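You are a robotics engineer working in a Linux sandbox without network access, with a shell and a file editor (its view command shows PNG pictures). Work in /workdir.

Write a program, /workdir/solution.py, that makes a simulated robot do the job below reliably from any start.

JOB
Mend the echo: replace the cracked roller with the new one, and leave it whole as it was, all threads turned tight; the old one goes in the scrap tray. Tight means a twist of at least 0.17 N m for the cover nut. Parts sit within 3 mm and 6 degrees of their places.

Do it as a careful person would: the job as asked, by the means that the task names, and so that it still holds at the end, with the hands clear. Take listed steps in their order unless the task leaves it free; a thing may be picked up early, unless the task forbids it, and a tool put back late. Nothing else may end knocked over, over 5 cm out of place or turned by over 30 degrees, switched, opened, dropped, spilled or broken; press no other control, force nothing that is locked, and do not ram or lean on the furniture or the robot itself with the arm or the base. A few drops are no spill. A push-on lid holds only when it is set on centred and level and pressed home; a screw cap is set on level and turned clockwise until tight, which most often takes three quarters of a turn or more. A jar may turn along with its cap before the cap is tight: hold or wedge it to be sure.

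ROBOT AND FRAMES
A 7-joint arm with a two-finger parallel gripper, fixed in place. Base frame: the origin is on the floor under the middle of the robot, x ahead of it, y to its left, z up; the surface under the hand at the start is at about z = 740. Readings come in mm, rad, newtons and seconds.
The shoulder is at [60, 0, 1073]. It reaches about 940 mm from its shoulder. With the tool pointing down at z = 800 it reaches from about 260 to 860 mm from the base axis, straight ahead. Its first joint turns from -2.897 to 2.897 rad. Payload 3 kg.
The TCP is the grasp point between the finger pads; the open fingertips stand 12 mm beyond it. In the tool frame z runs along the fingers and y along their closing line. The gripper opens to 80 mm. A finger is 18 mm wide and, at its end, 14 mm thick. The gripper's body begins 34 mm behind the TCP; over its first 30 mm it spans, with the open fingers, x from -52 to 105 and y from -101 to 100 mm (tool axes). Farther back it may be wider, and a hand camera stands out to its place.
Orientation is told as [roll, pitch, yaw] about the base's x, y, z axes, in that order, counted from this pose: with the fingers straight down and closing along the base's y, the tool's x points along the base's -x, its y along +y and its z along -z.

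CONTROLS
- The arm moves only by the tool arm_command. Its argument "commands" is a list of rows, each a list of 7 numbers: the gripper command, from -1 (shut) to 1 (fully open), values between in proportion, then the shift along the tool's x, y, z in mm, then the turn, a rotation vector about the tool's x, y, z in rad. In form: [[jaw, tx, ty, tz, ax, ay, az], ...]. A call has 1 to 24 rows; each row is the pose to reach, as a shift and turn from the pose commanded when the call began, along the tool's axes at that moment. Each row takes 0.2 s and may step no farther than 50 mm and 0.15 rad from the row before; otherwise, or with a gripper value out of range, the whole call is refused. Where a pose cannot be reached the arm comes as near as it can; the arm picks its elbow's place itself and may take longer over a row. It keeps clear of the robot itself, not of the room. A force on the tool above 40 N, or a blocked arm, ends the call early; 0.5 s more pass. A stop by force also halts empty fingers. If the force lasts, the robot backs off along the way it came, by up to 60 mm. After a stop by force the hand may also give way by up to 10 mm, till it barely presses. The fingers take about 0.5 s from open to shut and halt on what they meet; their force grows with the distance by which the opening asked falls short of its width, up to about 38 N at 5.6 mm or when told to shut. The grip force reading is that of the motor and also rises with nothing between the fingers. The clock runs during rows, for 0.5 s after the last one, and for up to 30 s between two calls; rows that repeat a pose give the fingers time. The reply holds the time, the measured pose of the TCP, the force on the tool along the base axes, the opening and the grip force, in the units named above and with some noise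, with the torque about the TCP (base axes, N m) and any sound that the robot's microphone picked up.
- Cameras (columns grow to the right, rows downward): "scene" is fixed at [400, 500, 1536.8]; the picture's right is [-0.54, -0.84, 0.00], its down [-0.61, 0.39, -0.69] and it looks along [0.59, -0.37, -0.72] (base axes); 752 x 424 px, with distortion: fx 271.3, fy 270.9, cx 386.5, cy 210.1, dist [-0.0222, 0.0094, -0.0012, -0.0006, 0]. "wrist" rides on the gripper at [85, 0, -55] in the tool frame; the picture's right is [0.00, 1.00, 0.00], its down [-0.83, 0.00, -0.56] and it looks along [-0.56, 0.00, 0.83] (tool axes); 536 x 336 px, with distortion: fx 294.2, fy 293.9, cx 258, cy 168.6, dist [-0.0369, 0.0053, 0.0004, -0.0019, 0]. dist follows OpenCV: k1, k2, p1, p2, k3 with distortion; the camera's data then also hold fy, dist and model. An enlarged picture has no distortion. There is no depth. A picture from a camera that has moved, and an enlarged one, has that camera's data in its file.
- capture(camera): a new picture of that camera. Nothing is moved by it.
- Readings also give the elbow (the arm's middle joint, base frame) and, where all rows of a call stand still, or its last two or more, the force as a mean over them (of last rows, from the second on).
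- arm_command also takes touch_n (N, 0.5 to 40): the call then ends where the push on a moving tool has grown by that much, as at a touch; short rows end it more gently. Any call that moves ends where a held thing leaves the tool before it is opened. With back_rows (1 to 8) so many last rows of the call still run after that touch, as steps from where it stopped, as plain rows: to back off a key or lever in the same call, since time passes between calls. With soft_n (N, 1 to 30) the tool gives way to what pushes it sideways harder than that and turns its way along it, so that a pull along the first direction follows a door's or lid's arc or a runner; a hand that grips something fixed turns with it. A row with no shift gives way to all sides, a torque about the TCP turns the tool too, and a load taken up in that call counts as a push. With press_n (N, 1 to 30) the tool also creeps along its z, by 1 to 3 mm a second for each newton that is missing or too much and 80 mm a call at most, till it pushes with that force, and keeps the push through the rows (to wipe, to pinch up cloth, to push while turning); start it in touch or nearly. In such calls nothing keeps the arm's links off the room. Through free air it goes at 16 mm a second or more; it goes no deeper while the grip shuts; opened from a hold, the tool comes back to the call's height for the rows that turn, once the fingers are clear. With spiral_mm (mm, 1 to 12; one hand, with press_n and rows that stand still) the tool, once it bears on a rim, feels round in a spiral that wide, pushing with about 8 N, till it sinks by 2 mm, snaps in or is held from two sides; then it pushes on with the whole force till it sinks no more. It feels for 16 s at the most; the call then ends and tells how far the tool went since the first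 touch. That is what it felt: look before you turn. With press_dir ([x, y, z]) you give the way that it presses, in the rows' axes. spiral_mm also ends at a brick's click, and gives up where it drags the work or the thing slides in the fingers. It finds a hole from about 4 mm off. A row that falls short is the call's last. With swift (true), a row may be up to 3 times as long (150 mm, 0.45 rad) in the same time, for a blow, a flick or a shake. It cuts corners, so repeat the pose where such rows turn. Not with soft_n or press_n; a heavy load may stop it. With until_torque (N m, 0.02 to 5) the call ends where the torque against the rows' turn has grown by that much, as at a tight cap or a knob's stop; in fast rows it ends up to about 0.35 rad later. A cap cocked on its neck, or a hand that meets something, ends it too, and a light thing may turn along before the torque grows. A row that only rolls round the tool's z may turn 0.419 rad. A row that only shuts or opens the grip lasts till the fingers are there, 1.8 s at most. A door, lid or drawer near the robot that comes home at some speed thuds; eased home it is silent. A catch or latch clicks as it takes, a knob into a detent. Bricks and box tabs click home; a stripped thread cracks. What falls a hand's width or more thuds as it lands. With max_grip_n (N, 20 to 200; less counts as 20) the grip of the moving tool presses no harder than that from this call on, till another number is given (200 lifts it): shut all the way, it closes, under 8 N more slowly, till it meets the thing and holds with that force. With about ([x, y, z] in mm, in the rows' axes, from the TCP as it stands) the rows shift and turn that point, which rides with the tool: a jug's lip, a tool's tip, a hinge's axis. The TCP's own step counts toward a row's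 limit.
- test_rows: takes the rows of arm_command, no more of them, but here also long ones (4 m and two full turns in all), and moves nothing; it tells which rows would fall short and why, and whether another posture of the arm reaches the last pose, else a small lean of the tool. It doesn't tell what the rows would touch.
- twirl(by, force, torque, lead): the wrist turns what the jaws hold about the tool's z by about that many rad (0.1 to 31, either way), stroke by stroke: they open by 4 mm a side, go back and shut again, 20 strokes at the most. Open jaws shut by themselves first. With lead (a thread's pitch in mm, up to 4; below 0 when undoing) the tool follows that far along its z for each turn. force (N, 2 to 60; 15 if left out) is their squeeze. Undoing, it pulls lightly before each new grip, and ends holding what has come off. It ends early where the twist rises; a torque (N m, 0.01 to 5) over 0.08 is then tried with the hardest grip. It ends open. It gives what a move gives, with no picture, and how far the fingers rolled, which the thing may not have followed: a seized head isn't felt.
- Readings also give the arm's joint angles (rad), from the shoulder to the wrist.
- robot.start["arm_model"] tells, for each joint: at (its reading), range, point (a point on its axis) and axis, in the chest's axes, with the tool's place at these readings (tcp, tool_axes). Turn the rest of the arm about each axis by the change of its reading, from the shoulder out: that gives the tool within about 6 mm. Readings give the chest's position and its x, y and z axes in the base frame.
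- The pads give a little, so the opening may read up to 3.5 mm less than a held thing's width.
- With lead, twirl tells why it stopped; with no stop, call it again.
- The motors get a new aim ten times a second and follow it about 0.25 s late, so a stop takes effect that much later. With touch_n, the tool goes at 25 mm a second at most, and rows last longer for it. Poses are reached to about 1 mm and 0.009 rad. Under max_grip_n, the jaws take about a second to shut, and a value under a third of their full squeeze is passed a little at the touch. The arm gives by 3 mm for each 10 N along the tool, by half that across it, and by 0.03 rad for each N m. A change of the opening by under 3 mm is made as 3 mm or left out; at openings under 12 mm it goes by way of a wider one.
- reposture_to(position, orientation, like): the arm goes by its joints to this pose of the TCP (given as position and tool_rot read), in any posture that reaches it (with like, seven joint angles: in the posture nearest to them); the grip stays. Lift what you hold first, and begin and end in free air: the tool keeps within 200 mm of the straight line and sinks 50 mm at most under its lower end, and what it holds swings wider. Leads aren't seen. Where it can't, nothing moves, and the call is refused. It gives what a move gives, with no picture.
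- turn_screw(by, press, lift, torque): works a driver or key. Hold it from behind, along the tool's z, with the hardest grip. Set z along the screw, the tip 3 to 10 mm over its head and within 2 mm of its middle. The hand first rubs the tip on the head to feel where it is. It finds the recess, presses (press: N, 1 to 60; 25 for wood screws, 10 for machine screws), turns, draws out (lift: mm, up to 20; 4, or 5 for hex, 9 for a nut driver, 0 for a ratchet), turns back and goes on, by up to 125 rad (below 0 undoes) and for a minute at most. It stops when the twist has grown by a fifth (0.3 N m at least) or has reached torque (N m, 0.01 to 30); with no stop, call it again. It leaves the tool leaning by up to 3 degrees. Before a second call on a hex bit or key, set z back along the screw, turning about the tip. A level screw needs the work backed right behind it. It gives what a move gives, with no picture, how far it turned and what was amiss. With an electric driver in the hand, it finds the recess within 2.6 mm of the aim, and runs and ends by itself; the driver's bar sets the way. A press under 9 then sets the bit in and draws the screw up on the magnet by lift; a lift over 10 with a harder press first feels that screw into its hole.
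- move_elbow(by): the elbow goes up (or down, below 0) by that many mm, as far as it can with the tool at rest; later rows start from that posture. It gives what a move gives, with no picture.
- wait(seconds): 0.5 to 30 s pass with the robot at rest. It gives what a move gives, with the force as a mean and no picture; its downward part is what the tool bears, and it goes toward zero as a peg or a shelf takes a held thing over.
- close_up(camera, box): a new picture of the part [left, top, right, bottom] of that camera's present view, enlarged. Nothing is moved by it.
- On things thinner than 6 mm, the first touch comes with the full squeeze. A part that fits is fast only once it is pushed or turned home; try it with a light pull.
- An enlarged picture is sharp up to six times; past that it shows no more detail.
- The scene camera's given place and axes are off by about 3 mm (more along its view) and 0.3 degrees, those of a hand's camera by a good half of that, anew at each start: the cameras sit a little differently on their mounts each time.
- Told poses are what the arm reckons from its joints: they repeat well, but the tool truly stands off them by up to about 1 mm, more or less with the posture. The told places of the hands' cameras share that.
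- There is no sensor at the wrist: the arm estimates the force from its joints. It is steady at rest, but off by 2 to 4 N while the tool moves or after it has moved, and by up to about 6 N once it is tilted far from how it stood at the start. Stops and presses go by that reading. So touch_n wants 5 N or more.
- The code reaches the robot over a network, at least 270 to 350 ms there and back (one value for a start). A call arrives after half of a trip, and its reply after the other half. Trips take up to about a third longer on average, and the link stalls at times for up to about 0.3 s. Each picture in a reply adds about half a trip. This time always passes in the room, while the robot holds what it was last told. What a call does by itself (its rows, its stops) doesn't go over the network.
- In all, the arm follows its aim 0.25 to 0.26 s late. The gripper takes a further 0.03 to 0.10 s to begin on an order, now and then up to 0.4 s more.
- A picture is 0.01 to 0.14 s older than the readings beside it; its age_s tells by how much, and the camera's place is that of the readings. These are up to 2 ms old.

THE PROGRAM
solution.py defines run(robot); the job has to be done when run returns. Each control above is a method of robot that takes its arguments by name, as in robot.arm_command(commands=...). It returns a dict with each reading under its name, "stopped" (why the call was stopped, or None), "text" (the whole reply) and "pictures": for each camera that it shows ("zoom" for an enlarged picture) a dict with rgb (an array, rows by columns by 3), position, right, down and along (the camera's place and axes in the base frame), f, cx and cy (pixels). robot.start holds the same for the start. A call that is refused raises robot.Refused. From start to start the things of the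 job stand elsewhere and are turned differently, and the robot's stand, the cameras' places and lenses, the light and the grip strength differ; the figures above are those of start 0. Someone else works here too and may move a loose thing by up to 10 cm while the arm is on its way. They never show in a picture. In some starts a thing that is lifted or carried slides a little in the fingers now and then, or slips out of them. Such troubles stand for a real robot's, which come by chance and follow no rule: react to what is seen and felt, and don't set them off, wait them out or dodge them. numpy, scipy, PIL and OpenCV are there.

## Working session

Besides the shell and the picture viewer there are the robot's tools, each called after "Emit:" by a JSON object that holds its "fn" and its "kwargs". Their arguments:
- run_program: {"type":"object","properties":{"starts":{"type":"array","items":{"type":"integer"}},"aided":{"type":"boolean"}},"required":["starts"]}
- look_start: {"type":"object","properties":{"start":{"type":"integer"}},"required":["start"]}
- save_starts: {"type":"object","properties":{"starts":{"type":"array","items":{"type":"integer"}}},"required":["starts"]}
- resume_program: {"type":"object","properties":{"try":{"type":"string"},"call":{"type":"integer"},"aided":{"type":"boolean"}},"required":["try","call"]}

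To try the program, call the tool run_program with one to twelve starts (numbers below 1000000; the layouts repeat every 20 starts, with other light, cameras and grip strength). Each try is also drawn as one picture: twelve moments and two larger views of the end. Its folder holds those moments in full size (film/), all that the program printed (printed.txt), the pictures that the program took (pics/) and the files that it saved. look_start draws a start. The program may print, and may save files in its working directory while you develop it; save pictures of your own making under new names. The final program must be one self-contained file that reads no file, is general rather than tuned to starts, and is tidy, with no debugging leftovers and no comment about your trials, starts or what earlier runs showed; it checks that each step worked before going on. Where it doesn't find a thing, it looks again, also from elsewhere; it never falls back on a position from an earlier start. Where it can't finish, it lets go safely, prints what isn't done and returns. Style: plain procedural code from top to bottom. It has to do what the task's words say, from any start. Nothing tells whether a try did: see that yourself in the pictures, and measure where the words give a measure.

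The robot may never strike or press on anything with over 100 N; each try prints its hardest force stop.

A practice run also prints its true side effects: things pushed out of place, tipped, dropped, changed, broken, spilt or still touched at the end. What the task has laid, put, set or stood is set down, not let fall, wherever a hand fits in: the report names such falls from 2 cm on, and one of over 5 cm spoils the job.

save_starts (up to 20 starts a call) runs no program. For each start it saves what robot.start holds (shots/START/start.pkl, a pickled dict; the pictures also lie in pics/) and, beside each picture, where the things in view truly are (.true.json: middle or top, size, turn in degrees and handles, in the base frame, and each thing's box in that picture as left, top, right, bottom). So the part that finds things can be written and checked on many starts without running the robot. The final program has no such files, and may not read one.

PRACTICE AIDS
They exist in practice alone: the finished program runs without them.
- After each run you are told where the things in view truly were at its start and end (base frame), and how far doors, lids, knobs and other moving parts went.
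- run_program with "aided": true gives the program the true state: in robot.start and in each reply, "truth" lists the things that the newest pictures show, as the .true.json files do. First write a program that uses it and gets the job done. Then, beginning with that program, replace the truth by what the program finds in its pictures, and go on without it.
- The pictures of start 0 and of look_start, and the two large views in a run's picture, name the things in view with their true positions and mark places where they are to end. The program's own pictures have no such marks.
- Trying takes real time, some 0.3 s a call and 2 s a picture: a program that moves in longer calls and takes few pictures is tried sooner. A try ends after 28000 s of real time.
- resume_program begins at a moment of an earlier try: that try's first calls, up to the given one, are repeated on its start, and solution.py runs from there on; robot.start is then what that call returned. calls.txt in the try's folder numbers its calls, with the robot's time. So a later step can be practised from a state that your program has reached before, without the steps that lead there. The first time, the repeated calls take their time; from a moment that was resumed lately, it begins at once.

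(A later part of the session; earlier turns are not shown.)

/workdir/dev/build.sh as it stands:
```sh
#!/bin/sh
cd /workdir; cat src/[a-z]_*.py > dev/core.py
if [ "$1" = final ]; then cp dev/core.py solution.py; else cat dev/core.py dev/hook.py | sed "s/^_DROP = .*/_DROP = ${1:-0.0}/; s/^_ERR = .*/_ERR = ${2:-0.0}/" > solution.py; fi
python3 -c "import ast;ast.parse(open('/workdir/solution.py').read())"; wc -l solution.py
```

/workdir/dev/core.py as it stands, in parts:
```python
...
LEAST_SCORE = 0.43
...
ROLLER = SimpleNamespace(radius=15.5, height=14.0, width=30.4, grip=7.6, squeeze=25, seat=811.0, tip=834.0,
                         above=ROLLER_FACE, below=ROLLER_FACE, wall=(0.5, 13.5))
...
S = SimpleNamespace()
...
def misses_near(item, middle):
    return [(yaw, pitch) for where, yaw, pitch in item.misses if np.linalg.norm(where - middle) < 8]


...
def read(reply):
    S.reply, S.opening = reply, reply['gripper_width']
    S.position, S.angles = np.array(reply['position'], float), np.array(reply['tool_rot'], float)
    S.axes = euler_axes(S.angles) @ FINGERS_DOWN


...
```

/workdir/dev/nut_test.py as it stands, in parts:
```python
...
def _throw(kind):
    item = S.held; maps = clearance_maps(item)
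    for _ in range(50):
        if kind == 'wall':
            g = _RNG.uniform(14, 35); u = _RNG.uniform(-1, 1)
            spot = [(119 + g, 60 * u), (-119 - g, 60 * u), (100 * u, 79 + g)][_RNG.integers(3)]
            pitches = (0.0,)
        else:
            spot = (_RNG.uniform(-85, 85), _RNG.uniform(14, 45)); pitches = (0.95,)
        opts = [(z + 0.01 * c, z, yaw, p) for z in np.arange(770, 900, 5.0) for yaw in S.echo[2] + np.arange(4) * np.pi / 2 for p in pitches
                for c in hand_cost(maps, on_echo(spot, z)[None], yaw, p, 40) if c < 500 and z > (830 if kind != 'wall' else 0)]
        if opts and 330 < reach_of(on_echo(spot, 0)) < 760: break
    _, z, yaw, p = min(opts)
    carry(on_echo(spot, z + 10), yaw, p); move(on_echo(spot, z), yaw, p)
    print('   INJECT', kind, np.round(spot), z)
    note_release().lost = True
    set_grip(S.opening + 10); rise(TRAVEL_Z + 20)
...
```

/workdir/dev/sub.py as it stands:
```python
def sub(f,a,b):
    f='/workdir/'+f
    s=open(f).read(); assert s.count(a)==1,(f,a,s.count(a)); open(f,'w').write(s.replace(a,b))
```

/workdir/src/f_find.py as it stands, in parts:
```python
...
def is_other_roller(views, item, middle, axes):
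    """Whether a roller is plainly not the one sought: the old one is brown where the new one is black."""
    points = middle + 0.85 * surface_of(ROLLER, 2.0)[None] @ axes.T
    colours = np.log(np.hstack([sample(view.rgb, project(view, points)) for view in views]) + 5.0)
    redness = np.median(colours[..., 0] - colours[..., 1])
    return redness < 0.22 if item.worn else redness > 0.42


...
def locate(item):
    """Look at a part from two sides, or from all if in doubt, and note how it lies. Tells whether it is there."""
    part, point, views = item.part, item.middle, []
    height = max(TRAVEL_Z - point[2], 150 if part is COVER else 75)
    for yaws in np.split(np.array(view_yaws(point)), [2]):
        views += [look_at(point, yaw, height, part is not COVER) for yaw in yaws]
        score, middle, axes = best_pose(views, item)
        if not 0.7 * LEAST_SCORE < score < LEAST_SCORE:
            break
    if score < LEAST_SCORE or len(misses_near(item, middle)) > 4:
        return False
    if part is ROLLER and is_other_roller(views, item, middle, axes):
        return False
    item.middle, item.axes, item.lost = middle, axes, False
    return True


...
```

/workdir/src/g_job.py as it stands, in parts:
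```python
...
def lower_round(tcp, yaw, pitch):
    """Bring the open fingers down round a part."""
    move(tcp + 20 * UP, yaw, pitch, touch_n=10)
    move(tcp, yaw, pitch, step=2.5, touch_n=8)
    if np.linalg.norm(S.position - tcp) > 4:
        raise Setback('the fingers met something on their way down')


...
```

```bash
cd /workdir && python3 - <<'E'
exec(open('dev/sub.py').read())
sub('src/f_find.py','''        if not 0.7 * LEAST_SCORE < score < LEAST_SCORE:
            break
    if score < LEAST_SCORE or len(misses_near(item, middle)) > 4:
        return False
    if part is ROLLER and is_other_roller(views, item, middle, axes):
        return False
''','''        needed = LEAST_SCORE + max(0.055 * (len(views) - 2), 0.03 * (len(misses_near(item, middle)) - 1))
        if not 0.7 * LEAST_SCORE < score < needed:
            break
    if score < needed or (part is ROLLER and is_other_roller(views, item, middle, axes)):
        return False
''')
sub('src/g_job.py','''    if np.linalg.norm(S.position - tcp) > 4:''','''    if np.linalg.norm((S.position - tcp) / (4, 4, 7)) > 1:''')
E
dev/build.sh; cat dev/nut_test.py | sed "s/^_ROUNDS, _KINDS = .*/_ROUNDS, _KINDS = 4, ('deck',)/; s/(_RNG.uniform(-85, 85), _RNG.uniform(14, 45)); pitches = (0.95,)/(_RNG.choice([-1, 1]) * _RNG.uniform(55, 100), _RNG.uniform(5, 50)); pitches = (_RNG.choice([0.0, 0.5, 0.95]),)/" >> solution.py; tail -32 solution.py | head -8
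```

```text
1617 solution.py
    for _ in range(50):
        if kind == 'wall':
            g = _RNG.uniform(14, 35); u = _RNG.uniform(-1, 1)
            spot = [(119 + g, 60 * u), (-119 - g, 60 * u), (100 * u, 79 + g)][_RNG.integers(3)]
            pitches = (0.0,)
        else:
            spot = (_RNG.choice([-1, 1]) * _RNG.uniform(55, 100), _RNG.uniform(5, 50)); pitches = (_RNG.choice([0.0, 0.5, 0.95]),)
        opts = [(z + 0.01 * c, z, yaw, p) for z in np.arange(770, 900, 5.0) for yaw in S.echo[2] + np.arange(4) * np.pi / 2 for p in pitches
```

Emit:
{"fn": "run_program", "kwargs": {"starts": [20,21,25,26,28,32,33,34], "aided": true}}

```text
start 20: the program ran to its end; ended at 2240 s after 644 calls; force stops 0; side effects: none; picture: runs/044_start20/film.png
truly, at the start (base frame, mm): tape echo middle [600.0, 324.0, 794.0], turned -20.0 degrees; new roller middle [575.0, 16.0, 747.0], turned 74.0 degrees; head cover middle [593.0, 305.0, 826.0], turned -20.0 degrees; cover nut middle [501.0, 338.0, 844.0], turned -20.0 degrees; cover nut middle [685.0, 272.0, 844.0], turned -20.0 degrees; cracked roller middle [627.0, 293.0, 811.0], turned -20.0 degrees; scrap tray top [728.0, 113.0, 744.0], turned -87.0 degrees
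truly, at the end (base frame, mm): tape echo middle [599.0, 323.0, 794.0], turned -19.0 degrees; new roller middle [575.0, 16.0, 747.0], turned 74.0 degrees; head cover middle [593.0, 305.0, 826.0], turned -19.0 degrees; cover nut middle [522.0, 361.0, 814.0], turned 18.0 degrees; cover nut middle [685.0, 273.0, 844.0], turned -19.0 degrees; scrap tray top [728.0, 113.0, 744.0], turned -87.0 degrees; scrap tray middle [728.0, 113.0, 753.0], turned -87.0 degrees; echo leaflet middle [855.0, 437.0, 873.0], turned -43.0 degrees
[641 t=2235.8] Not done: the cover nut could not be put in its place. Not in place: cover nut, new roller

start 21: the program ran to its end; ended at 963 s after 311 calls; force stops 0; side effects: none; picture: runs/044_start21/film.png
truly, at the start (base frame, mm): tape echo middle [631.0, 260.0, 794.0], turned -34.0 degrees; new roller middle [574.0, 113.0, 747.0], turned -79.0 degrees; head cover middle [620.0, 244.0, 826.0], turned -34.0 degrees; cover nut middle [539.0, 299.0, 844.0], turned -34.0 degrees; cover nut middle [701.0, 189.0, 844.0], turned -34.0 degrees; scrap tray top [799.0, 99.0, 744.0], turned -45.0 degrees; caddy middle [293.0, 434.0, 766.0], turned -45.0 degrees; head cleaner bottle middle [269.0, 643.0, 780.0], turned -45.0 degrees
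truly, at the end (base frame, mm): tape echo middle [630.0, 262.0, 794.0], turned -33.0 degrees; new roller middle [574.0, 113.0, 747.0], turned -79.0 degrees; head cover middle [619.0, 246.0, 826.0], turned -33.0 degrees; cover nut middle [612.0, 308.0, 809.0], turned -57.0 degrees; cover nut middle [701.0, 191.0, 844.0], turned -33.0 degrees; scrap tray top [799.0, 99.0, 744.0], turned -45.0 degrees; echo leaflet middle [874.0, 389.0, 873.0], turned -41.0 degrees; scrap tray middle [799.0, 99.0, 753.0], turned -45.0 degrees; caddy middle [293.0, 434.0, 766.0], turned -45.0 degrees
[308 t=947.8] The new roller is in, the echo is closed and the cracked roller is in the scrap tray.

start 25: the program ran to its end; ended at 2834 s after 703 calls; force stops 0; side effects: none; picture: runs/044_start25/film.png
truly, at the start (base frame, mm): tape echo middle [616.0, 295.0, 794.0], turned -45.0 degrees; new roller middle [509.0, 153.0, 747.0], turned 70.0 degrees; head cover middle [602.0, 282.0, 826.0], turned -45.0 degrees; cover nut middle [533.0, 351.0, 844.0], turned -45.0 degrees; cover nut middle [671.0, 212.0, 844.0], turned -45.0 degrees; scrap tray top [834.0, 134.0, 744.0], turned -45.0 degrees
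truly, at the end (base frame, mm): tape echo middle [616.0, 294.0, 794.0], turned -45.0 degrees; new roller middle [509.0, 153.0, 747.0], turned 70.0 degrees; head cover middle [602.0, 280.0, 826.0], turned -45.0 degrees; cover nut middle [533.0, 350.0, 844.0], turned -45.0 degrees; cover nut middle [558.0, 361.0, 814.0], turned 30.0 degrees; scrap tray top [834.0, 134.0, 744.0], turned -45.0 degrees; echo leaflet middle [870.0, 391.0, 873.0], turned -48.0 degrees; caddy leaflet middle [561.0, 802.0, 873.0], turned -45.0 degrees; caddy middle [328.0, 470.0, 766.0], turned -45.0 degrees
[703 t=2832.1]    !! rise>move>follow>send None None [673.3, 518.8, 940.0] REACH

start 26: the program ran to its end; ended at 1589 s after 498 calls; force stops 0; side effects: none; picture: runs/044_start26/film.png
truly, at the start (base frame, mm): tape echo middle [536.0, 388.0, 794.0], turned -1.0 degrees; new roller middle [564.0, 141.0, 747.0], turned -152.0 degrees; head cover middle [535.0, 369.0, 826.0], turned -1.0 degrees; cover nut middle [437.0, 371.0, 844.0], turned -1.0 degrees; cover nut middle [633.0, 367.0, 844.0], turned -1.0 degrees; scrap tray top [693.0, 205.0, 744.0], turned -45.0 degrees
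truly, at the end (base frame, mm): tape echo middle [536.0, 388.0, 794.0], turned -1.0 degrees; new roller middle [564.0, 141.0, 747.0], turned -152.0 degrees; head cover middle [535.0, 368.0, 826.0], turned -1.0 degrees; cover nut middle [437.0, 371.0, 844.0], turned -1.0 degrees; cover nut middle [588.0, 421.0, 809.0], turned -63.0 degrees; scrap tray top [693.0, 205.0, 744.0], turned -45.0 degrees; echo leaflet middle [745.0, 547.0, 873.0], turned -45.0 degrees; scrap tray middle [693.0, 205.0, 753.0], turned -45.0 degrees
[495 t=1573.7] The new roller is in, the echo is closed and the cracked roller is in the scrap tray.

start 28: the program ran to its end; ended at 659 s after 236 calls; force stops 0; side effects: none; picture: runs/044_start28/film.png
truly, at the start (base frame, mm): tape echo middle [661.0, 388.0, 794.0], turned -67.0 degrees; new roller middle [471.0, 246.0, 747.0], turned 109.0 degrees; head cover middle [643.0, 380.0, 826.0], turned -67.0 degrees; cover nut middle [604.0, 470.0, 844.0], turned -67.0 degrees; cover nut middle [682.0, 290.0, 844.0], turned -67.0 degrees; scrap tray top [785.0, 184.0, 744.0], turned 16.0 degrees; caddy middle [328.0, 540.0, 766.0], turned -45.0 degrees
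truly, at the end (base frame, mm): tape echo middle [661.0, 388.0, 794.0], turned -67.0 degrees; new roller middle [471.0, 246.0, 747.0], turned 109.0 degrees; head cover middle [643.0, 380.0, 826.0], turned -67.0 degrees; cover nut middle [604.0, 470.0, 844.0], turned -67.0 degrees; cover nut middle [712.0, 354.0, 809.0], turned -179.0 degrees; scrap tray top [785.0, 184.0, 744.0], turned 16.0 degrees; echo leaflet middle [876.0, 533.0, 873.0], turned -44.0 degrees; scrap tray middle [785.0, 184.0, 753.0], turned 16.0 degrees
[233 t=645.0] The new roller is in, the echo is closed and the cracked roller is in the scrap tray.

start 32: the program ran to its end; ended at 784 s after 271 calls; force stops 0; side effects: none; picture: runs/044_start32/film.png
truly, at the start (base frame, mm): tape echo middle [590.0, 407.0, 794.0], turned -44.0 degrees; new roller middle [388.0, 383.0, 747.0], turned 180.0 degrees; head cover middle [576.0, 393.0, 826.0], turned -44.0 degrees; cover nut middle [506.0, 461.0, 844.0], turned -44.0 degrees; cover nut middle [647.0, 325.0, 844.0], turned -44.0 degrees; scrap tray top [764.0, 276.0, 744.0], turned -45.0 degrees; caddy middle [257.0, 611.0, 766.0], turned -45.0 degrees
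truly, at the end (base frame, mm): tape echo middle [590.0, 407.0, 794.0], turned -44.0 degrees; new roller middle [388.0, 383.0, 747.0], turned 180.0 degrees; head cover middle [576.0, 393.0, 826.0], turned -44.0 degrees; cover nut middle [580.0, 461.0, 809.0], turned -19.0 degrees; cover nut middle [647.0, 325.0, 844.0], turned -44.0 degrees; scrap tray top [764.0, 276.0, 744.0], turned -45.0 degrees; echo leaflet middle [793.0, 575.0, 873.0], turned -49.0 degrees; scrap tray middle [764.0, 276.0, 753.0], turned -45.0 degrees; caddy middle [257.0, 611.0, 766.0], turned -45.0 degrees
[268 t=769.7] The new roller is in, the echo is closed and the cracked roller is in the scrap tray.

start 33: the program ran to its end; ended at 2863 s after 646 calls; force stops 0; side effects: none; picture: runs/044_start33/film.png
truly, at the start (base frame, mm): tape echo middle [586.0, 143.0, 794.0], turned -37.0 degrees; new roller middle [434.0, 279.0, 747.0], turned 34.0 degrees; head cover middle [574.0, 127.0, 826.0], turned -37.0 degrees; cover nut middle [496.0, 187.0, 844.0], turned -37.0 degrees; cover nut middle [652.0, 68.0, 844.0], turned -37.0 degrees; scrap tray top [765.0, 20.0, 744.0], turned 148.0 degrees; scrap tray middle [765.0, 20.0, 753.0], turned 148.0 degrees; echo leaflet middle [824.0, 280.0, 873.0], turned -52.0 degrees
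truly, at the end (base frame, mm): tape echo middle [586.0, 143.0, 794.0], turned -38.0 degrees; new roller middle [434.0, 279.0, 747.0], turned 34.0 degrees; head cover middle [574.0, 128.0, 826.0], turned -38.0 degrees; cover nut middle [497.0, 188.0, 844.0], turned -38.0 degrees; cover nut middle [663.0, 83.0, 809.0], turned 127.0 degrees; scrap tray top [765.0, 20.0, 744.0], turned 148.0 degrees; scrap tray middle [765.0, 20.0, 753.0], turned 148.0 degrees; echo leaflet middle [860.0, 303.0, 873.0], turned -58.0 degrees
[643 t=2835.1] Not done: the cover nut was not found. Not in place: cover nut, new roller

start 34: the program ran to its end; ended at 803 s after 285 calls; force stops 0; side effects: none; picture: runs/044_start34/film.png
truly, at the start (base frame, mm): tape echo middle [586.0, 262.0, 794.0], turned -36.0 degrees; new roller middle [451.0, 146.0, 747.0], turned -24.0 degrees; head cover middle [574.0, 246.0, 826.0], turned -36.0 degrees; cover nut middle [495.0, 304.0, 844.0], turned -36.0 degrees; cover nut middle [653.0, 188.0, 844.0], turned -36.0 degrees; scrap tray top [774.0, 109.0, 744.0], turned -79.0 degrees; caddy middle [328.0, 399.0, 766.0], turned -45.0 degrees
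truly, at the end (base frame, mm): tape echo middle [586.0, 262.0, 794.0], turned -37.0 degrees; new roller middle [451.0, 146.0, 747.0], turned -24.0 degrees; head cover middle [574.0, 246.0, 826.0], turned -37.0 degrees; cover nut middle [495.0, 304.0, 844.0], turned -37.0 degrees; cover nut middle [648.0, 258.0, 809.0], turned -143.0 degrees; scrap tray top [774.0, 109.0, 744.0], turned -79.0 degrees; echo leaflet middle [867.0, 323.0, 873.0], turned -38.0 degrees; scrap tray middle [774.0, 109.0, 753.0], turned -79.0 degrees; caddy middle [328.0, 399.0, 766.0], turned -45.0 degrees
[282 t=788.9] The new roller is in, the echo is closed and the cracked roller is in the scrap tray.
```

```bash
cd /workdir && cp solution_final_a.py solution.py; for r in runs/044*; do echo $r; grep "INJECT\|Trying\|choose_drag\|=== done\|Not done" $r/log.txt | cut -c1-110; done; for s in 20 25 33; do echo; echo $s; n=$(grep -n INJECT runs/044_start$s/log.txt | tail -1 | cut -d: -f1); tail -n +$n runs/044_start$s/log.txt | grep -v "check_echo\|torque\|REACH\|head cover\|likeliest cover nut 16" | head -24 | cut -c1-200; done
```

```text
runs/044_start20
[79 t=184.6]    INJECT deck [76. 18.] 835.0
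[130 t=338.9] === done 0
[140 t=370.0]    INJECT deck [-94.  23.] 835.0
[166 t=484.8] Trying again: the cover nut is not where it was
[188 t=547.5] Trying again: the cover nut is not where it was
[210 t=610.4] Trying again: the cover nut is not where it was
[231 t=671.7] Trying again: the cover nut is not where it was
[253 t=734.1] Trying again: the cover nut is not where it was
[274 t=796.3] Trying again: the cover nut is not where it was
[295 t=856.8] Trying again: the cover nut is not where it was
[317 t=918.8] Trying again: the cover nut is not where it was
[339 t=980.5] Trying again: the cover nut is not where it was
[362 t=1046.2] Trying again: the cover nut is not where it was
[385 t=1112.0] Trying again: the cover nut is not where it was
[536 t=1843.7] Trying again: the fingers missed the cover nut
[563 t=1942.1] Trying again: the fingers missed the cover nut
[589 t=2039.9] Trying again: the fingers missed the cover nut
[616 t=2139.7] Trying again: the fingers missed the cover nut
[641 t=2235.8] Trying again: the fingers met something on their way down
[641 t=2235.8] Not done: the cover nut could not be put in its place. Not in place: cover nut, new roller
runs/044_start21
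[78 t=186.8]    INJECT deck [89. 23.] 835.0
[103 t=285.6] Trying again: the cover nut does not come loose
[174 t=524.5] === done 0
[184 t=556.8]    INJECT deck [-62.  15.] 865.0
[218 t=664.2] === done 1
[228 t=693.3]    INJECT deck [58. 45.] 835.0
[281 t=851.0] === done 2
[291 t=882.9]    INJECT deck [-60.  23.] 865.0
[308 t=947.8] === done 3
runs/044_start25
[77 t=168.2]    INJECT deck [-76.  23.] 855.0
[111 t=270.0] === done 0
[121 t=292.3]    INJECT deck [78. 16.] 855.0
[155 t=398.1] === done 1
[165 t=419.9]    INJECT deck [74. 27.] 855.0
[182 t=484.9] === done 2
[192 t=514.7]    INJECT deck [-80.  40.] 835.0
[217 t=605.4] Trying again: the cover nut does not come loose
[258 t=770.4] Trying again: the fingers met something on their way down
[277 t=822.5] Trying again: the fingers met something on their way down
[296 t=875.3] Trying again: the fingers met something on their way down
[322 t=965.6] Trying again: the fingers met something on their way down
[347 t=1060.1] Trying again: the fingers met something on their way down
[373 t=1160.0] Trying again: the fingers met something on their way down
[398 t=1254.1] Trying again: the fingers met something on their way down
[424 t=1356.1] Trying again: the fingers met something on their way down
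[449 t=1453.1] Trying again: the fingers met something on their way down
[700 t=2803.3] Not done: the cover nut was not found. Not in place: cover nut, new roller
runs/044_start26
[77 t=184.5]    INJECT deck [81. 21.] 865.0
[111 t=290.8] === done 0
[121 t=321.2]    INJECT deck [78. 28.] 835.0
[146 t=411.4] Trying again: the cover nut does not come loose
[167 t=473.1] Trying again: the cover nut does not come loose
[216 t=592.4] === done 1
[226 t=623.2]    INJECT deck [-87.   5.] 850.0
[253 t=742.0]   choose_drag [-135.9   -32.92  751.65] 51 [-70. -30.   0.] 2.02 0.85
[260 t=775.5] Trying again: there was no room to take the cover nut
[288 t=877.8]   choose_drag [-141.26  -37.08  751.65] 15 [-70. -20.   0.] 2.92 0.95
[296 t=913.9] Trying again: there was no room to take the cover nut
[323 t=1017.3]   choose_drag [-142.18  -37.93  751.65] 44 [-60. -30.   0.] 2.65 0.85
[331 t=1054.1] Trying again: there was no room to take the cover nut
[415 t=1319.8] === done 2
[425 t=1351.6]    INJECT deck [-66.  45.] 835.0
[448 t=1446.7] Trying again: the fingers met something on their way down
[495 t=1573.7] === done 3
runs/044_start28
[81 t=187.6]    INJECT deck [72. 29.] 855.0
[98 t=249.4] === done 0
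[108 t=278.9]    INJECT deck [96. 26.] 835.0
[142 t=385.4] === done 1
[153 t=410.5]    INJECT deck [-59.  26.] 880.0
[187 t=518.4] === done 2
[197 t=539.5]    INJECT deck [71. 38.] 850.0
[233 t=645.0] === done 3
runs/044_start32
[77 t=187.2]    INJECT deck [-64.  48.] 835.0
[131 t=341.9] === done 0
[141 t=373.5]    INJECT deck [-81.  20.] 855.0
[175 t=478.5] === done 1
[185 t=508.9]    INJECT deck [-65.  28.] 855.0
[202 t=572.7] === done 2
[212 t=602.8]    INJECT deck [84. 41.] 835.0
[268 t=769.7] === done 3
runs/044_start33
[76 t=181.9]    INJECT deck [-83.  44.] 835.0
[106 t=318.5] Trying again: the cover nut is not where it was
[122 t=366.3] Trying again: the cover nut is not where it was
[320 t=1297.8] === done 0
[331 t=1331.4]    INJECT deck [-79.  22.] 835.0
[372 t=1475.1] Trying again: the fingers missed the cover nut
[417 t=1626.6] === done 1
[427 t=1656.8]    INJECT deck [100.   8.] 850.0
[643 t=2835.1] Not done: the cover nut was not found. Not in place: cover nut, new roller
runs/044_start34
[81 t=189.8]    INJECT deck [-68.  37.] 865.0
[115 t=294.2] === done 0
[125 t=324.1]    INJECT deck [-85.  46.] 835.0
[194 t=524.5] === done 1
[204 t=553.5]    INJECT deck [62. 29.] 835.0
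[238 t=656.8] === done 2
[248 t=686.2]    INJECT deck [56. 17.] 835.0
[282 t=788.9] === done 3

20
[140 t=370.0]    INJECT deck [-94.  23.] 835.0
[153 t=395.0]   likeliest cover nut 120 | 0.38 [523. 361. 814.] 0.0 | 0.37 [529. 340. 850.] -0.7 | 0.32 [517. 355. 839.] -0.7 | 0.29 [493. 340. 849.] -0.7 | 0.29 [505. 370. 816.] -0.7
[157 t=432.6]   best_pose cover nut 0.32 [521.98 360.86 813.65] [-0.73 -0.32  0.  ] tilt 90
[163 t=458.2]   best_pose cover nut 0.69 [521.9  360.84 813.65] [-0.81 -0.33  0.  ] tilt 90
[163 t=458.2]   choose_grasp cover nut 149.7 [0.35 4.49 3.  ] 0.83 0.0 27 15.0
[166 t=484.8] Trying again: the cover nut is not where it was
[179 t=512.6]   best_pose cover nut 0.36 [521.85 360.65 813.65] [-0.04 -0.19  0.  ] tilt 90
[185 t=538.4]   best_pose cover nut 0.75 [521.85 360.74 813.65] [-0.04 -0.1   0.  ] tilt 90
[185 t=538.4]   choose_grasp cover nut 179.7 [0.3  4.49 3.  ] 0.84 0.0 27 15.0
[188 t=547.5] Trying again: the cover nut is not where it was
[201 t=575.2]   best_pose cover nut 0.37 [521.92 360.94 813.65] [0.07 0.2  0.  ] tilt 90
[207 t=600.8]   best_pose cover nut 0.74 [521.98 360.81 813.65] [0.12 0.07 0.  ] tilt 90
[207 t=600.8]   choose_grasp cover nut 198.7 [0.37 4.48 3.  ] 0.83 0.2 27 15.0
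[210 t=610.4] Trying again: the cover nut is not where it was
[222 t=637.0]   best_pose cover nut 0.35 [521.84 360.96 813.65] [-0.13  0.15  0.  ] tilt 90
[228 t=662.7]   best_pose cover nut 0.76 [521.8  360.85 813.65] [-0.17  0.04  0.  ] tilt 90
[228 t=662.7]   choose_grasp cover nut 209.7 [0.35 4.49 3.  ] 0.83 0.0 27 15.0
[231 t=671.7] Trying again: the cover nut is not where it was
[244 t=699.2]   best_pose cover nut 0.36 [521.76 360.84 813.65] [-0.05 -0.01  0.  ] tilt 90
[250 t=725.0]   best_pose cover nut 0.75 [521.94 360.76 813.65] [ 0.14 -0.09  0.  ] tilt 90
[250 t=725.0]   choose_grasp cover nut 171.3 [0.35 4.49 9.  ] 0.83 -0.2 27 15.0
[253 t=734.1] Trying again: the cover nut is not where it was
[265 t=761.0]   best_pose cover nut 0.37 [521.99 360.73 813.65] [ 0.05 -0.04  0.  ] tilt 90
[271 t=787.3]   best_pose cover nut 0.76 [522.03 360.66 813.65] [ 0.09 -0.11  0.  ] tilt 90

25
[192 t=514.7]    INJECT deck [-80.  40.] 835.0
[205 t=540.0]   likeliest cover nut 120 | 0.49 [596. 379. 812.] 0.7 | 0.30 [560. 358. 842.] -0.7 | 0.29 [533. 352. 858.] -1.0 | 0.29 [533. 394. 754.] -0.7 | 0.29 [494. 490. 750.] 0.7
[209 t=577.1]   best_pose cover nut 0.54 [596.18 377.55 812.18] [-0.02 -1.01 -0.07] tilt 43
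[209 t=577.1]   choose_grasp cover nut 192.0 [0.  0.  4.5] -0.27 0.2 27 15.0
[217 t=605.4] Trying again: the cover nut does not come loose
[230 t=634.6]   best_pose cover nut 0.26 [609.14 385.52 821.62] [13.4   6.16  0.6 ] tilt 90
[241 t=670.1]   likeliest cover nut 120 | 0.44 [560. 361. 814.] 0.0 | 0.33 [530. 394. 754.] -0.7 | 0.31 [533. 361. 858.] -1.0 | 0.31 [560. 355. 842.] -0.7 | 0.29 [494. 493. 754.] -0.7
[245 t=708.6]   best_pose cover nut 0.39 [559.29 361.17 813.65] [-0.44 -0.18  0.  ] tilt 90
[251 t=734.6]   best_pose cover nut 0.62 [558.94 360.86 813.65] [-0.8  -0.49  0.  ] tilt 90
[251 t=734.6]   choose_grasp cover nut 1139.7 [0. 0. 6.] 1.49 0.0 23 23.0
[258 t=770.4] Trying again: the fingers met something on their way down
[271 t=797.6]   best_pose cover nut 0.47 [559.16 360.93 813.65] [ 0.4  -0.67  0.  ] tilt 90
[271 t=797.6]   choose_grasp cover nut 1164.6 [0.  0.  7.5] -1.66 0.2 23 23.0
[277 t=822.5] Trying again: the fingers met something on their way down
[290 t=852.7]   best_pose cover nut 0.46 [559.29 361.13 813.65] [0.23 0.49 0.  ] tilt 90
[290 t=852.7]   choose_grasp cover nut 1169.7 [0. 0. 6.] 1.47 0.0 23 23.0
[296 t=875.3] Trying again: the fingers met something on their way down
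[309 t=903.5]   best_pose cover nut 0.46 [559.3  361.29 813.65] [1.08 0.05 0.  ] tilt 90
[316 t=930.2]   best_pose cover nut 0.63 [558.71 360.76 813.65] [ 0.5  -0.48  0.  ] tilt 90
[316 t=930.2]   choose_grasp cover nut 1171.1 [0. 0. 3.] -0.13 0.2 15 15.0
[322 t=965.6] Trying again: the fingers met something on their way down
[335 t=993.6]   best_pose cover nut 0.35 [559.07 361.1  813.65] [1.44 3.13 0.  ] tilt 90
[341 t=1021.3]   best_pose cover nut 0.64 [558.97 361.05 813.65] [1.35 3.08 0.  ] tilt 90
[341 t=1021.3]   choose_grasp cover nut 1174.3 [0. 0. 3.] -0.09 0.45 15 15.0

33
[427 t=1656.8]    INJECT deck [100.   8.] 850.0
[440 t=1681.7]   likeliest cover nut 120 | 0.41 [664.  83. 810.] 1.0 | 0.38 [655.  89. 837.] 0.0 | 0.34 [649.  56. 848.] 0.0 | 0.33 [778. -31. 754.] 0.7 | 0.33 [748.  77. 754.] -0.7
[444 t=1720.9]   best_pose cover nut 0.29 [664.51  81.15 813.65] [ 0.14 -1.7   4.15] tilt 90
[448 t=1739.7]   best_pose cover nut 0.32 [652.89  96.47 842.19] [-2.49  7.61  4.79] tilt 90
[454 t=1767.3]   best_pose cover nut 0.54 [658.29  86.38 834.72] [ 2.92 -2.48 -2.68] tilt 91
[458 t=1799.8]   best_pose cover nut 0.37 [647.01  64.71 847.65] [-2.36  8.85  0.  ] tilt 90
[464 t=1827.1]   best_pose cover nut 0.48 [641.67  56.28 838.62] [-7.7   0.42 -9.03] tilt 92
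[468 t=1858.8]   best_pose cover nut 0.26 [780.41 -32.38 755.65] [ 2.03 -1.24  1.4 ] tilt 90
[472 t=1879.0]   best_pose cover nut 0.28 [750.17  78.28 755.65] [1.79 1.42 1.64] tilt 90
[482 t=1914.6]   likeliest cover nut 120 | 0.28 [547.  66. 797.] 0.0 | 0.26 [574.  45. 797.] 0.0 | 0.26 [592.  18. 750.] 0.7 | 0.23 [454. 162. 814.] 0.0 | 0.22 [475. 177. 816.] -0.7
[486 t=1953.8]   best_pose cover nut 0.33 [541.1   72.39 795.32] [-6.36  6.34 -1.33] tilt 90
[492 t=1981.0]   best_pose cover nut 0.53 [564.82  53.52 797.52] [ 17.36 -12.53   0.87] tilt 89
[496 t=2014.7]   best_pose cover nut 0.32 [577.35  44.77 796.65] [ 2.89 -0.28  0.  ] tilt 90
[502 t=2042.3]   best_pose cover nut 0.5 [576.49  46.24 796.65] [2.03 1.19 0.  ] tilt 90
[513 t=2092.7]   likeliest cover nut 120 | 0.40 [438. 273. 768.] -0.7 | 0.28 [666. 159. 818.] 0.7 | 0.28 [489. 237. 754.] -0.7 | 0.27 [498. 201. 861.] -0.7 | 0.26 [516. 183. 850.] -0.7
[517 t=2132.1]   best_pose cover nut 0.42 [431.44 275.25 760.32] [-7.02  2.39 -7.22] tilt 149
[523 t=2160.0]   best_pose cover nut 0.43 [431.38 275.34 760.02] [-7.08  2.49 -7.52] tilt 149
[527 t=2194.1]   best_pose cover nut 0.25 [662.62 158.53 813.65] [-3.84 -0.32 -4.28] tilt 90
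[531 t=2211.9]   best_pose cover nut 0.09 [486.93 236.27 752.04] [-2.54 -0.58 -1.5 ] tilt 57
[536 t=2234.1]   best_pose cover nut 0.37 [495.13 185.85 861.33] [ -3.33 -15.     0.35] tilt 79
[542 t=2261.8]   best_pose cover nut 0.43 [495.9  189.11 857.58] [ -2.56 -11.74  -3.4 ] tilt 66
[546 t=2293.8]   best_pose cover nut 0.32 [527.19 166.27 846.54] [ 10.73 -16.58  -3.01] tilt 82
[552 t=2322.3]   best_pose cover nut 0.37 [525.54 193.32 847.65] [ 9.08 10.47 -1.89] tilt 90
[562 t=2370.8]   likeliest cover nut 120 | 0.29 [701.  -7. 750.] 0.7 | 0.28 [710.  11. 754.] 0.7 | 0.27 [599.  23. 795.] -0.7 | 0.27 [ 611. -217.  754.] -0.7 | 0.24 [608.  14. 754.] -0.7
```

```bash
cd /workdir && ls && ls src src_v39 dev && cmp solution.py solution_final_a.py && wc -l src/*.py && cat dev/build.sh
```

```text
dev
pics
runs
shots
solution.py
solution_final_a.py
src
src_v1
src_v22
src_v35
src_v39
start0
dev:
b2.py
b3.py
base.py
build.sh
bundle.py
calls.py
core.py
core_v1.py
cov.py
cover_test.py
drops.py
ends.py
fit_none.pkl
fit_none48.pkl
fit_tilt.pkl
held.py
hook.py
inhand.pkl
land.py
lg.sh
lib.py
loc
mkloc.py
mont.py
nut_test.py
o1.png
pics.py
replay.py
show1.py
slip.py
stop_flipped.py
sub.py
sum.py
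t1.py
t10.py
t11.py
t12.py
t13.py
t14.py
t15.py
t16.py
t17.py
t18.py
t19.py
t2.py
t20.py
t21.py
t22.py
t23.py
t24.py
t25.py
t26.py
t27.py
t28.py
t29.py
t3.py
t30.py
t31.py
t32.py
t33.py
t34.py
t35.py
t36.py
t37.py
t38.py
t4.py
t5.py
t6.py
t7.py
t8.py
t9.py
vis.py

src:
a_head.py
b_vision.py
c_parts.py
d_plan.py
e_motion.py
f_find.py
g_job.py

src_v39:
a_head.py
b_vision.py
c_parts.py
d_plan.py
e_motion.py
f_find.py
g_job.py
  147 src/a_head.py
  206 src/b_vision.py
  196 src/c_parts.py
  254 src/d_plan.py
  140 src/e_motion.py
  221 src/f_find.py
  379 src/g_job.py
 1543 total
#!/bin/sh
cd /workdir; cat src/[a-z]_*.py > dev/core.py
if [ "$1" = final ]; then cp dev/core.py solution.py; else cat dev/core.py dev/hook.py | sed "s/^_DROP = .*/_DROP = ${1:-0.0}/; s/^_ERR = .*/_ERR = ${2:-0.0}/" > solution.py; fi
python3 -c "import ast;ast.parse(open('/workdir/solution.py').read())"; wc -l solution.py
```

```bash
cd /workdir && cat src/a_head.py src/b_*.py
```

```text
"""Replace the tape echo's cracked pinch roller.

The nuts, the head cover and the roller's cap come off and are set aside, the cracked roller goes
into the scrap tray, and the echo is put together again around the new roller. Every step looks for
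its part first and again afterwards, and is done over until the part is where it belongs.
Lengths are in mm and angles in rad. Places on the echo are told in its own frame: the origin is the
middle of the deck, x runs along the cover and y towards the rear.
"""
from contextlib import suppress
from types import SimpleNamespace

import cv2
import numpy as np
from scipy.ndimage import gaussian_filter1d, map_coordinates
from scipy.spatial.transform import Rotation

UP = np.array([0.0, 0.0, 1.0])
FINGERS_DOWN = np.diag([-1.0, 1.0, -1.0])
SHOULDER = np.array([60.0, 0.0])
SHOULDER_Z = 1073.0

TABLE_Z = 740.0
DECK_Z = 802.0
DECK_HALF = (116.0, 76.0)
STUDS = ((-98.0, -25.0), (98.0, -25.0))
SPINDLE = (36.0, -25.0)
COVER_MIDDLE = (0.0, -25.0)
NUT_SPOTS = ((-46.0, 27.0), (52.0, 28.0))
CAP_SPOT = (4.0, 27.0)
TAPE_LOOP = ((-72, -9), (67, -9), (101, 19), (73, 61), (-62, 63), (-101, 20), (-72, -9))
# The echo's body, knobs, tape guides, heads, capstan, spindle and studs: x, y, half x, half y, top.
FIXTURES = ((0, 0, 119, 79, DECK_Z), (48, -85, 43, 5, 785),
            (-59.5, 59.5, 6, 6, 815), (70, 57.5, 6, 6, 815), (-97.5, 20.5, 6, 6, 815), (97.5, 21.5, 6, 6, 815),
            (-56, -16.5, 5, 5, 814), (-33, -16.5, 5, 5, 814), (-9.5, -16.5, 5, 5, 814), (36, -6, 2, 2, 820),
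            (36, -25, 2, 2, 827), (-98, -25, 4, 4, 847), (98, -25, 4, 4, 847))
THREAD_STROKES = 12
TRAVEL_Z = 900.0
PITCHES = (0.0, 0.2, -0.2, 0.32, -0.32, -0.42, 0.45, 0.6, 0.75)
LEAN_RANGE = (-0.5, 0.95)
LEAST_SCORE = 0.43
RULED_OUT = 1000.0
CELL = 4.0
MAP_HALF = 1000.0

# width: the opening read when the part is held. grip: the TCP's height over its middle. squeeze: in newtons.
# seat: the height of its middle when fitted. tip: the same when it stands on the tip of its pin.
# above, below: the round edges seen from there, each as (radius, depth, side, weight); side 1 is brighter
# inside, -1 darker and 0 either, and an edge of weight -1 must not show. wall: the depths under the top
# between which the part has its full radius.
NUT = SimpleNamespace(radius=11.65, height=15.0, width=23.0, grip=8.5, squeeze=200, seat=843.5, tip=854.5,
                      above=((11.65, 0, 0, 1.5), (2.77, 0, -1, 1.5), (7.0, 0, 0, -1)),
                      below=((11.65, 5, 0, 1), (7.0, 0, 0, 1), (2.77, 0, -1, 1)), wall=(0.0, 10.0))
CAP = SimpleNamespace(radius=9.0, height=12.0, width=17.0, grip=9.0, squeeze=30, seat=825.0, tip=833.0,
                      above=((8.0, 0, 0, 1.5), (9.0, 1, 0, 1.5), (2.6, 0, -1, -1)),
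                      below=((9.0, 0, 0, 1), (2.6, 0, -1, 1)), wall=(1.0, 12.3))
ROLLER_FACE = ((15.5, 0.5, 0, 1), (8.04, 0, 1, 1), (4.1, 0, -1, 1))
ROLLER = SimpleNamespace(radius=15.5, height=14.0, width=30.4, grip=7.6, squeeze=25, seat=811.0, tip=834.0,
                         above=ROLLER_FACE, below=ROLLER_FACE, wall=(0.5, 13.5))
COVER = SimpleNamespace(radius=25.0, height=20.0, width=49.5, grip=5.5, squeeze=25, seat=826.0, tip=840.0)

S = SimpleNamespace()


class Setback(Exception):
    """A step went wrong and can be tried again."""


class Unfinished(Exception):
    """The job cannot go on."""


class Missing(Unfinished):
    """A part is nowhere to be seen."""


# ---------------------------------------------------------------- geometry

def wrap(angle):
    return (angle + np.pi) % (2 * np.pi) - np.pi


def heading(angle):
    return np.array([np.cos(angle), np.sin(angle), 0.0])


def unit(vectors):
    return vectors / np.maximum(np.linalg.norm(vectors, axis=-1, keepdims=True), 1e-9)


def turn_z(angle):
    return Rotation.from_euler('z', angle).as_matrix()


def euler_axes(angles):
    return Rotation.from_euler('xyz', angles).as_matrix()


def tool_axes(yaw, pitch=0.0):
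    return euler_axes([0.0, pitch, yaw]) @ FINGERS_DOWN


def yaw_of(axes):
    return np.arctan2(axes[1, 0], axes[0, 0])


def azimuth(point):
    return np.arctan2(point[1] - SHOULDER[1], point[0] - SHOULDER[0])


def reach_of(points):
    return np.linalg.norm(np.asarray(points)[..., :2] - SHOULDER, axis=-1)


def at_height(points, z):
    points = np.asarray(points, float)[..., :2]
    return np.concatenate([points, np.full(points.shape[:-1] + (1,), z)], -1)


def placed(points, pose):
    """Points of a thing that stands at pose, which is x, y and yaw, in the base frame."""
    return points @ turn_z(pose[2]).T + at_height(pose, 0.0)


def on_echo(place, z):
    return placed(at_height(place, z), S.echo)


def in_echo_frame(points):
    return (points - at_height(S.echo, 0.0)) @ turn_z(S.echo[2])


def echo_offset(point, place):
    """How far a point is from being over a place on the echo."""
    return np.linalg.norm(in_echo_frame(point)[:2] - place)


def square_grid(middle, half, step, z):
    line = np.arange(-half, half + step / 2, step)
    return at_height(np.stack(np.meshgrid(middle[0] + line, middle[1] + line), -1), z)


def block(xs, ys, zs, step):
    """Points no more than step apart that fill a box, given by its ranges along x, y and z."""
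    lines = [np.linspace(low, high, int(np.ceil((high - low) / step)) + 1) for low, high in (xs, ys, zs)]
    return np.stack(np.meshgrid(*lines), -1).reshape(-1, 3)


# ---------------------------------------------------------------- pictures and edges

def view_of(picture, on_hand=True):
    """A picture with its camera as told, and the pose of the hand that carries it."""
    return SimpleNamespace(
        rgb=picture['rgb'], grey=picture['rgb'].astype(np.float32) @ np.float32([0.5, 0.4, 0.1]),
        told_eye=np.array(picture['position'], float),
        told_axes=np.array([picture['right'], picture['down'], picture['along']], float).T,
        focal=np.array([picture['f'], picture.get('fy', picture['f'])]),
        centre=np.array([picture['cx'], picture['cy']]) - 0.5, dist=picture.get('dist', np.zeros(5)),
        on_hand=on_hand, position=S.position, axes=S.axes, opening=S.opening)


def eye_of(view):
    return view.told_eye + view.axes @ S.mount[:3] * view.on_hand


def project(view, points):
    """Pixels of points in the base frame, with the hand camera's mounting error taken out."""
    axes = Rotation.from_rotvec(view.axes @ S.mount[3:] * view.on_hand).as_matrix() @ view.told_axes
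    local = (points - eye_of(view)) @ axes
    depth = np.maximum(local[..., 2], 1.0)
    x, y = np.clip(local[..., 0] / depth, -2, 2), np.clip(local[..., 1] / depth, -2, 2)
    k1, k2, p1, p2, k3 = view.dist
    r2 = x * x + y * y
    scale = 1 + r2 * (k1 + r2 * (k2 + r2 * k3))
    bent = np.stack([x * scale + 2 * p1 * x * y + p2 * (r2 + 2 * x * x),
                     y * scale + 2 * p2 * x * y + p1 * (r2 + 2 * y * y)], -1)
    return np.where(local[..., 2:] > 1, bent * view.focal + view.centre, -1e4)


def shown(view, points, pixels, margin=2):
    """Which of the points are inside the picture and not behind a finger."""
    rows, columns = view.grey.shape
    inside = (pixels > margin).all(-1) & (pixels < np.array([columns, rows]) - 1 - margin).all(-1)
    if not view.on_hand:
        return inside
    eye = (eye_of(view) - view.position) @ view.axes
    ray = (points - eye_of(view)) @ view.axes
    share = -eye[0] / np.minimum(ray[..., 0], -1e-6)
    hit = eye + share[..., None] * ray
    return inside & ~((share < 0.9) & (hit[..., 2] < 22) & (abs(hit[..., 1]) > view.opening / 2 - 6))


def sample(image, pixels):
    """Image values at an array (rows, columns, 2) of pixel places."""
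    return cv2.remap(image, pixels.astype(np.float32), None, cv2.INTER_LINEAR, borderMode=cv2.BORDER_REPLICATE)


def gradient(grey, blur):
    smooth = cv2.GaussianBlur(np.log(grey + 20), (0, 0), blur)
    return np.dstack([cv2.Sobel(smooth, cv2.CV_32F, 1, 0), cv2.Sobel(smooth, cv2.CV_32F, 0, 1)]) * blur / 8


def edge_pixels(view, points, tangents):
    """Pixels of an outline and the normals that point to its left, which is a top face's inside."""
    pixels = project(view, points)
    along = unit(project(view, points + 0.2 * tangents) - pixels)
    return pixels, np.stack([along[..., 1], -along[..., 0]], -1)


def edge_support(view, slopes, outline):
    """How well each of many outlines lies on the picture's edges, from 0 to 1, for edges in four directions."""
    points, tangents, sides, weights = outline
    pixels, normals = edge_pixels(view, points, tangents)
    slope = sample(slopes, pixels)
    across = (slope * normals).sum(-1)
    along2 = (slope * slope).sum(-1) - across ** 2
    support = across ** 2 / (across ** 2 + 4 * along2 + 0.018 ** 2) * (across * sides >= 0)
    seen = weights * shown(view, points, pixels)
    shares = (normals @ np.array([(1, 0.7, 0, -0.7), (0, 0.7, 1, 0.7)])) ** 2
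    found, sought, whole = ((values[:, None] @ shares)[:, 0]
                            for values in (support * seen, seen.clip(0), weights.clip(0)))
    return found / np.maximum(sought, 0.8 * whole + 1e-6)


def find_edges(view, outline, reach):
    """The strongest edge within reach (pixels) of each point of an outline, and how many were sought."""
    points, tangents, sides, weights = outline
    pixels, normals = edge_pixels(view, points, tangents)
    index = np.flatnonzero(shown(view, points, pixels, reach + 2) & (weights > 0))
    pixels, normals, sides = pixels[index], normals[index], sides[index, None]
    steps = np.arange(-reach - 2, reach + 2.1, 0.25)
    lines = pixels[:, None] + steps[:, None] * normals[:, None]
    aside = normals[:, None, ::-1] * [1, -1]
    profile = sum(map_coordinates(view.grey, np.moveaxis(lines + k * aside, -1, 0)[::-1], order=1, mode='nearest')
                  for k in (-1, 0, 1)) / 3
    slope = 4 * gaussian_filter1d(profile, 3, axis=1, order=1)
    slope = np.where(sides == 0, abs(slope), slope * sides)
    best = np.argmax(slope[:, 8:-8], axis=1) + 8
    before, peak, after = (slope[np.arange(len(index)), best + k] for k in (-1, 0, 1))
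    offset = steps[best] + 0.125 * (before - after) / np.minimum(before - 2 * peak + after, -1e-6)
    good = (peak > 1 + 0.02 * profile.mean(1)) & (peak > before) & (peak > after)
    return index[good], (pixels + offset[:, None] * normals)[good], normals[good], len(index)


def fit_edges(views, outline_of, start, spread, reaches):
    """Fit the numbers of outline_of(numbers, view) to the edges in the views.

    spread is how far each number may be from its start. Returns the numbers, the share of the
    visible outline that was found on an edge, and how many points that is.
    """
    start, spread = np.array(start, float), np.array(spread, float)
    numbers = start.copy()
    for reach in reaches:
        edges = [find_edges(view, outline_of(numbers, view), reach) for view in views]

        def misfit(trial):
            return np.concatenate([((project(view, outline_of(trial, view)[0][index]) - pixels) * normals).sum(-1)
                                   for view, (index, pixels, normals, _) in zip(views, edges)])

        for _ in range(5):
            errors = misfit(numbers)
            jacobian = np.array([misfit(numbers + 0.01 * step) - errors for step in np.diag(spread)]).T / 0.01
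            trust = 1 / (1 + (errors / (0.2 * reach)) ** 2)
            normal = jacobian.T @ (jacobian * trust[:, None]) + np.eye(len(spread))
            numbers -= spread * np.linalg.solve(normal, jacobian.T @ (errors * trust) + (numbers - start) / spread)
    found = int((abs(misfit(numbers)) < 0.4 * reaches[-1]).sum())
    return numbers, found / max(1, sum(edge[3] for edge in edges)), found


def polyline(corners, step, value, z):
    """Points and tangents along level, straight edges, and a value repeated for each."""
    points, tangents = [], []
    for a, b in zip(at_height(corners[:-1], z), at_height(corners[1:], z)):
        count = max(1, round(np.linalg.norm(b - a) / step))
        points += [a + (b - a) * (i + 0.5) / count for i in range(count)]
        tangents += [unit(b - a)] * count
    return np.array(points), np.array(tangents), np.full(len(points), value)


# ---------------------------------------------------------------- the echo

DECK_EDGES = polyline(np.array([(-1, -1), (1, -1), (1, 1), (-1, 1), (-1, -1)]) * DECK_HALF, 4.0, 1, DECK_Z)


def deck_outline(pose, view=None):
    """The deck's edges for a pose; a fourth number raises them."""
    points, tangents, sides = DECK_EDGES
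    return placed(points, pose) + sum(pose[3:]) * UP, tangents @ turn_z(pose[2]).T, sides, np.ones(len(sides))


def deck_candidates(views, count=4):
    """Poses at which a bright rectangle of the deck's size and height shows in the views."""
    grid = square_grid((0, 0), 900, 3.0, DECK_Z)
    field, seen = np.zeros(grid.shape[:2] + (2,), np.float32), np.zeros(grid.shape[:2], np.float32)
    for view in views:
        pixels = project(view, grid)
        visible = shown(view, grid, pixels, 5)
        slope = gradient(sample(cv2.GaussianBlur(view.grey, (0, 0), 0.7), pixels), 1.3)
        field += visible[..., None] * slope / (np.linalg.norm(slope, axis=-1, keepdims=True) + 0.08)
        seen += visible
    field /= np.sqrt(np.maximum(seen, 1))[..., None]
    best, best_yaw = np.zeros_like(seen), np.zeros_like(seen)
    for yaw in np.arange(0, np.pi, np.pi / 60):
        points, tangents = deck_outline((0, 0, yaw))[:2]
        kernel = np.zeros((97, 97, 2), np.float32)
        cells = np.round(points[:, :2] / 3).astype(int) + 48
        np.add.at(kernel, (cells[:, 1], cells[:, 0]), np.cross(UP, tangents)[:, :2])
        score = sum(cv2.filter2D(field[..., k], -1, kernel[..., k]) for k in (0, 1))
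        best_yaw[score > best] = yaw
        best = np.maximum(best, score)
    best[(reach_of(grid) < 250) | (reach_of(grid) > 850)] = 0
    poses = []
    for _ in range(count):
        cell = np.unravel_index(np.argmax(best), best.shape)
        poses.append(np.array([*grid[cell][:2], best_yaw[cell]]))
        best[np.linalg.norm(grid - grid[cell], axis=-1) < 50] = 0
    return poses


def find_deck(views):
    """The deck's pose, up to a half turn, and the share of its outline that the best view confirms."""
    results = []
    for pose in deck_candidates(views):
        for view in views:
            fitted, share, found = fit_edges([view], deck_outline, [*pose, 0], (5, 5, 0.05, 5), (7, 4, 3))
            results.append((min(share, found / len(DECK_EDGES[0]) / 0.8), fitted[:3]))
    share, pose = max(results, key=lambda result: result[0])
    return pose, share


def face_front(views, pose):
    """Turn a deck pose by half a turn if the dark cover lies on its rear half."""
    strip = np.stack(np.meshgrid(np.arange(-60, 61, 5.0), np.arange(-35, -19, 5.0)), -1)
    brightness = []
    for yaw in (pose[2], pose[2] + np.pi):
        points = placed(at_height(strip, COVER.seat + COVER.height / 2), (pose[0], pose[1], yaw))
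        values = [sample(view.grey, project(view, points))[shown(view, points, project(view, points))]
                  for view in views]
        brightness.append(np.median(np.concatenate(values)))
    return np.array([pose[0], pose[1], wrap(pose[2] + np.pi * (brightness[0] > brightness[1]))])


def calibrate(views):
    """Fit the echo's pose and the hand camera's mounting error to the deck as seen from all sides."""
    def outline_of(numbers, view):
        S.mount = numbers[3:]
        return deck_outline(numbers[:3])

    numbers, share, _ = fit_edges(views, outline_of, [*S.echo, *S.mount],
                                  (5, 5, 0.05, 2, 2, 3, 0.005, 0.005, 0.005), (9, 6, 3, 2))
    S.echo, S.mount = numbers[:3], numbers[3:]
    return share
```

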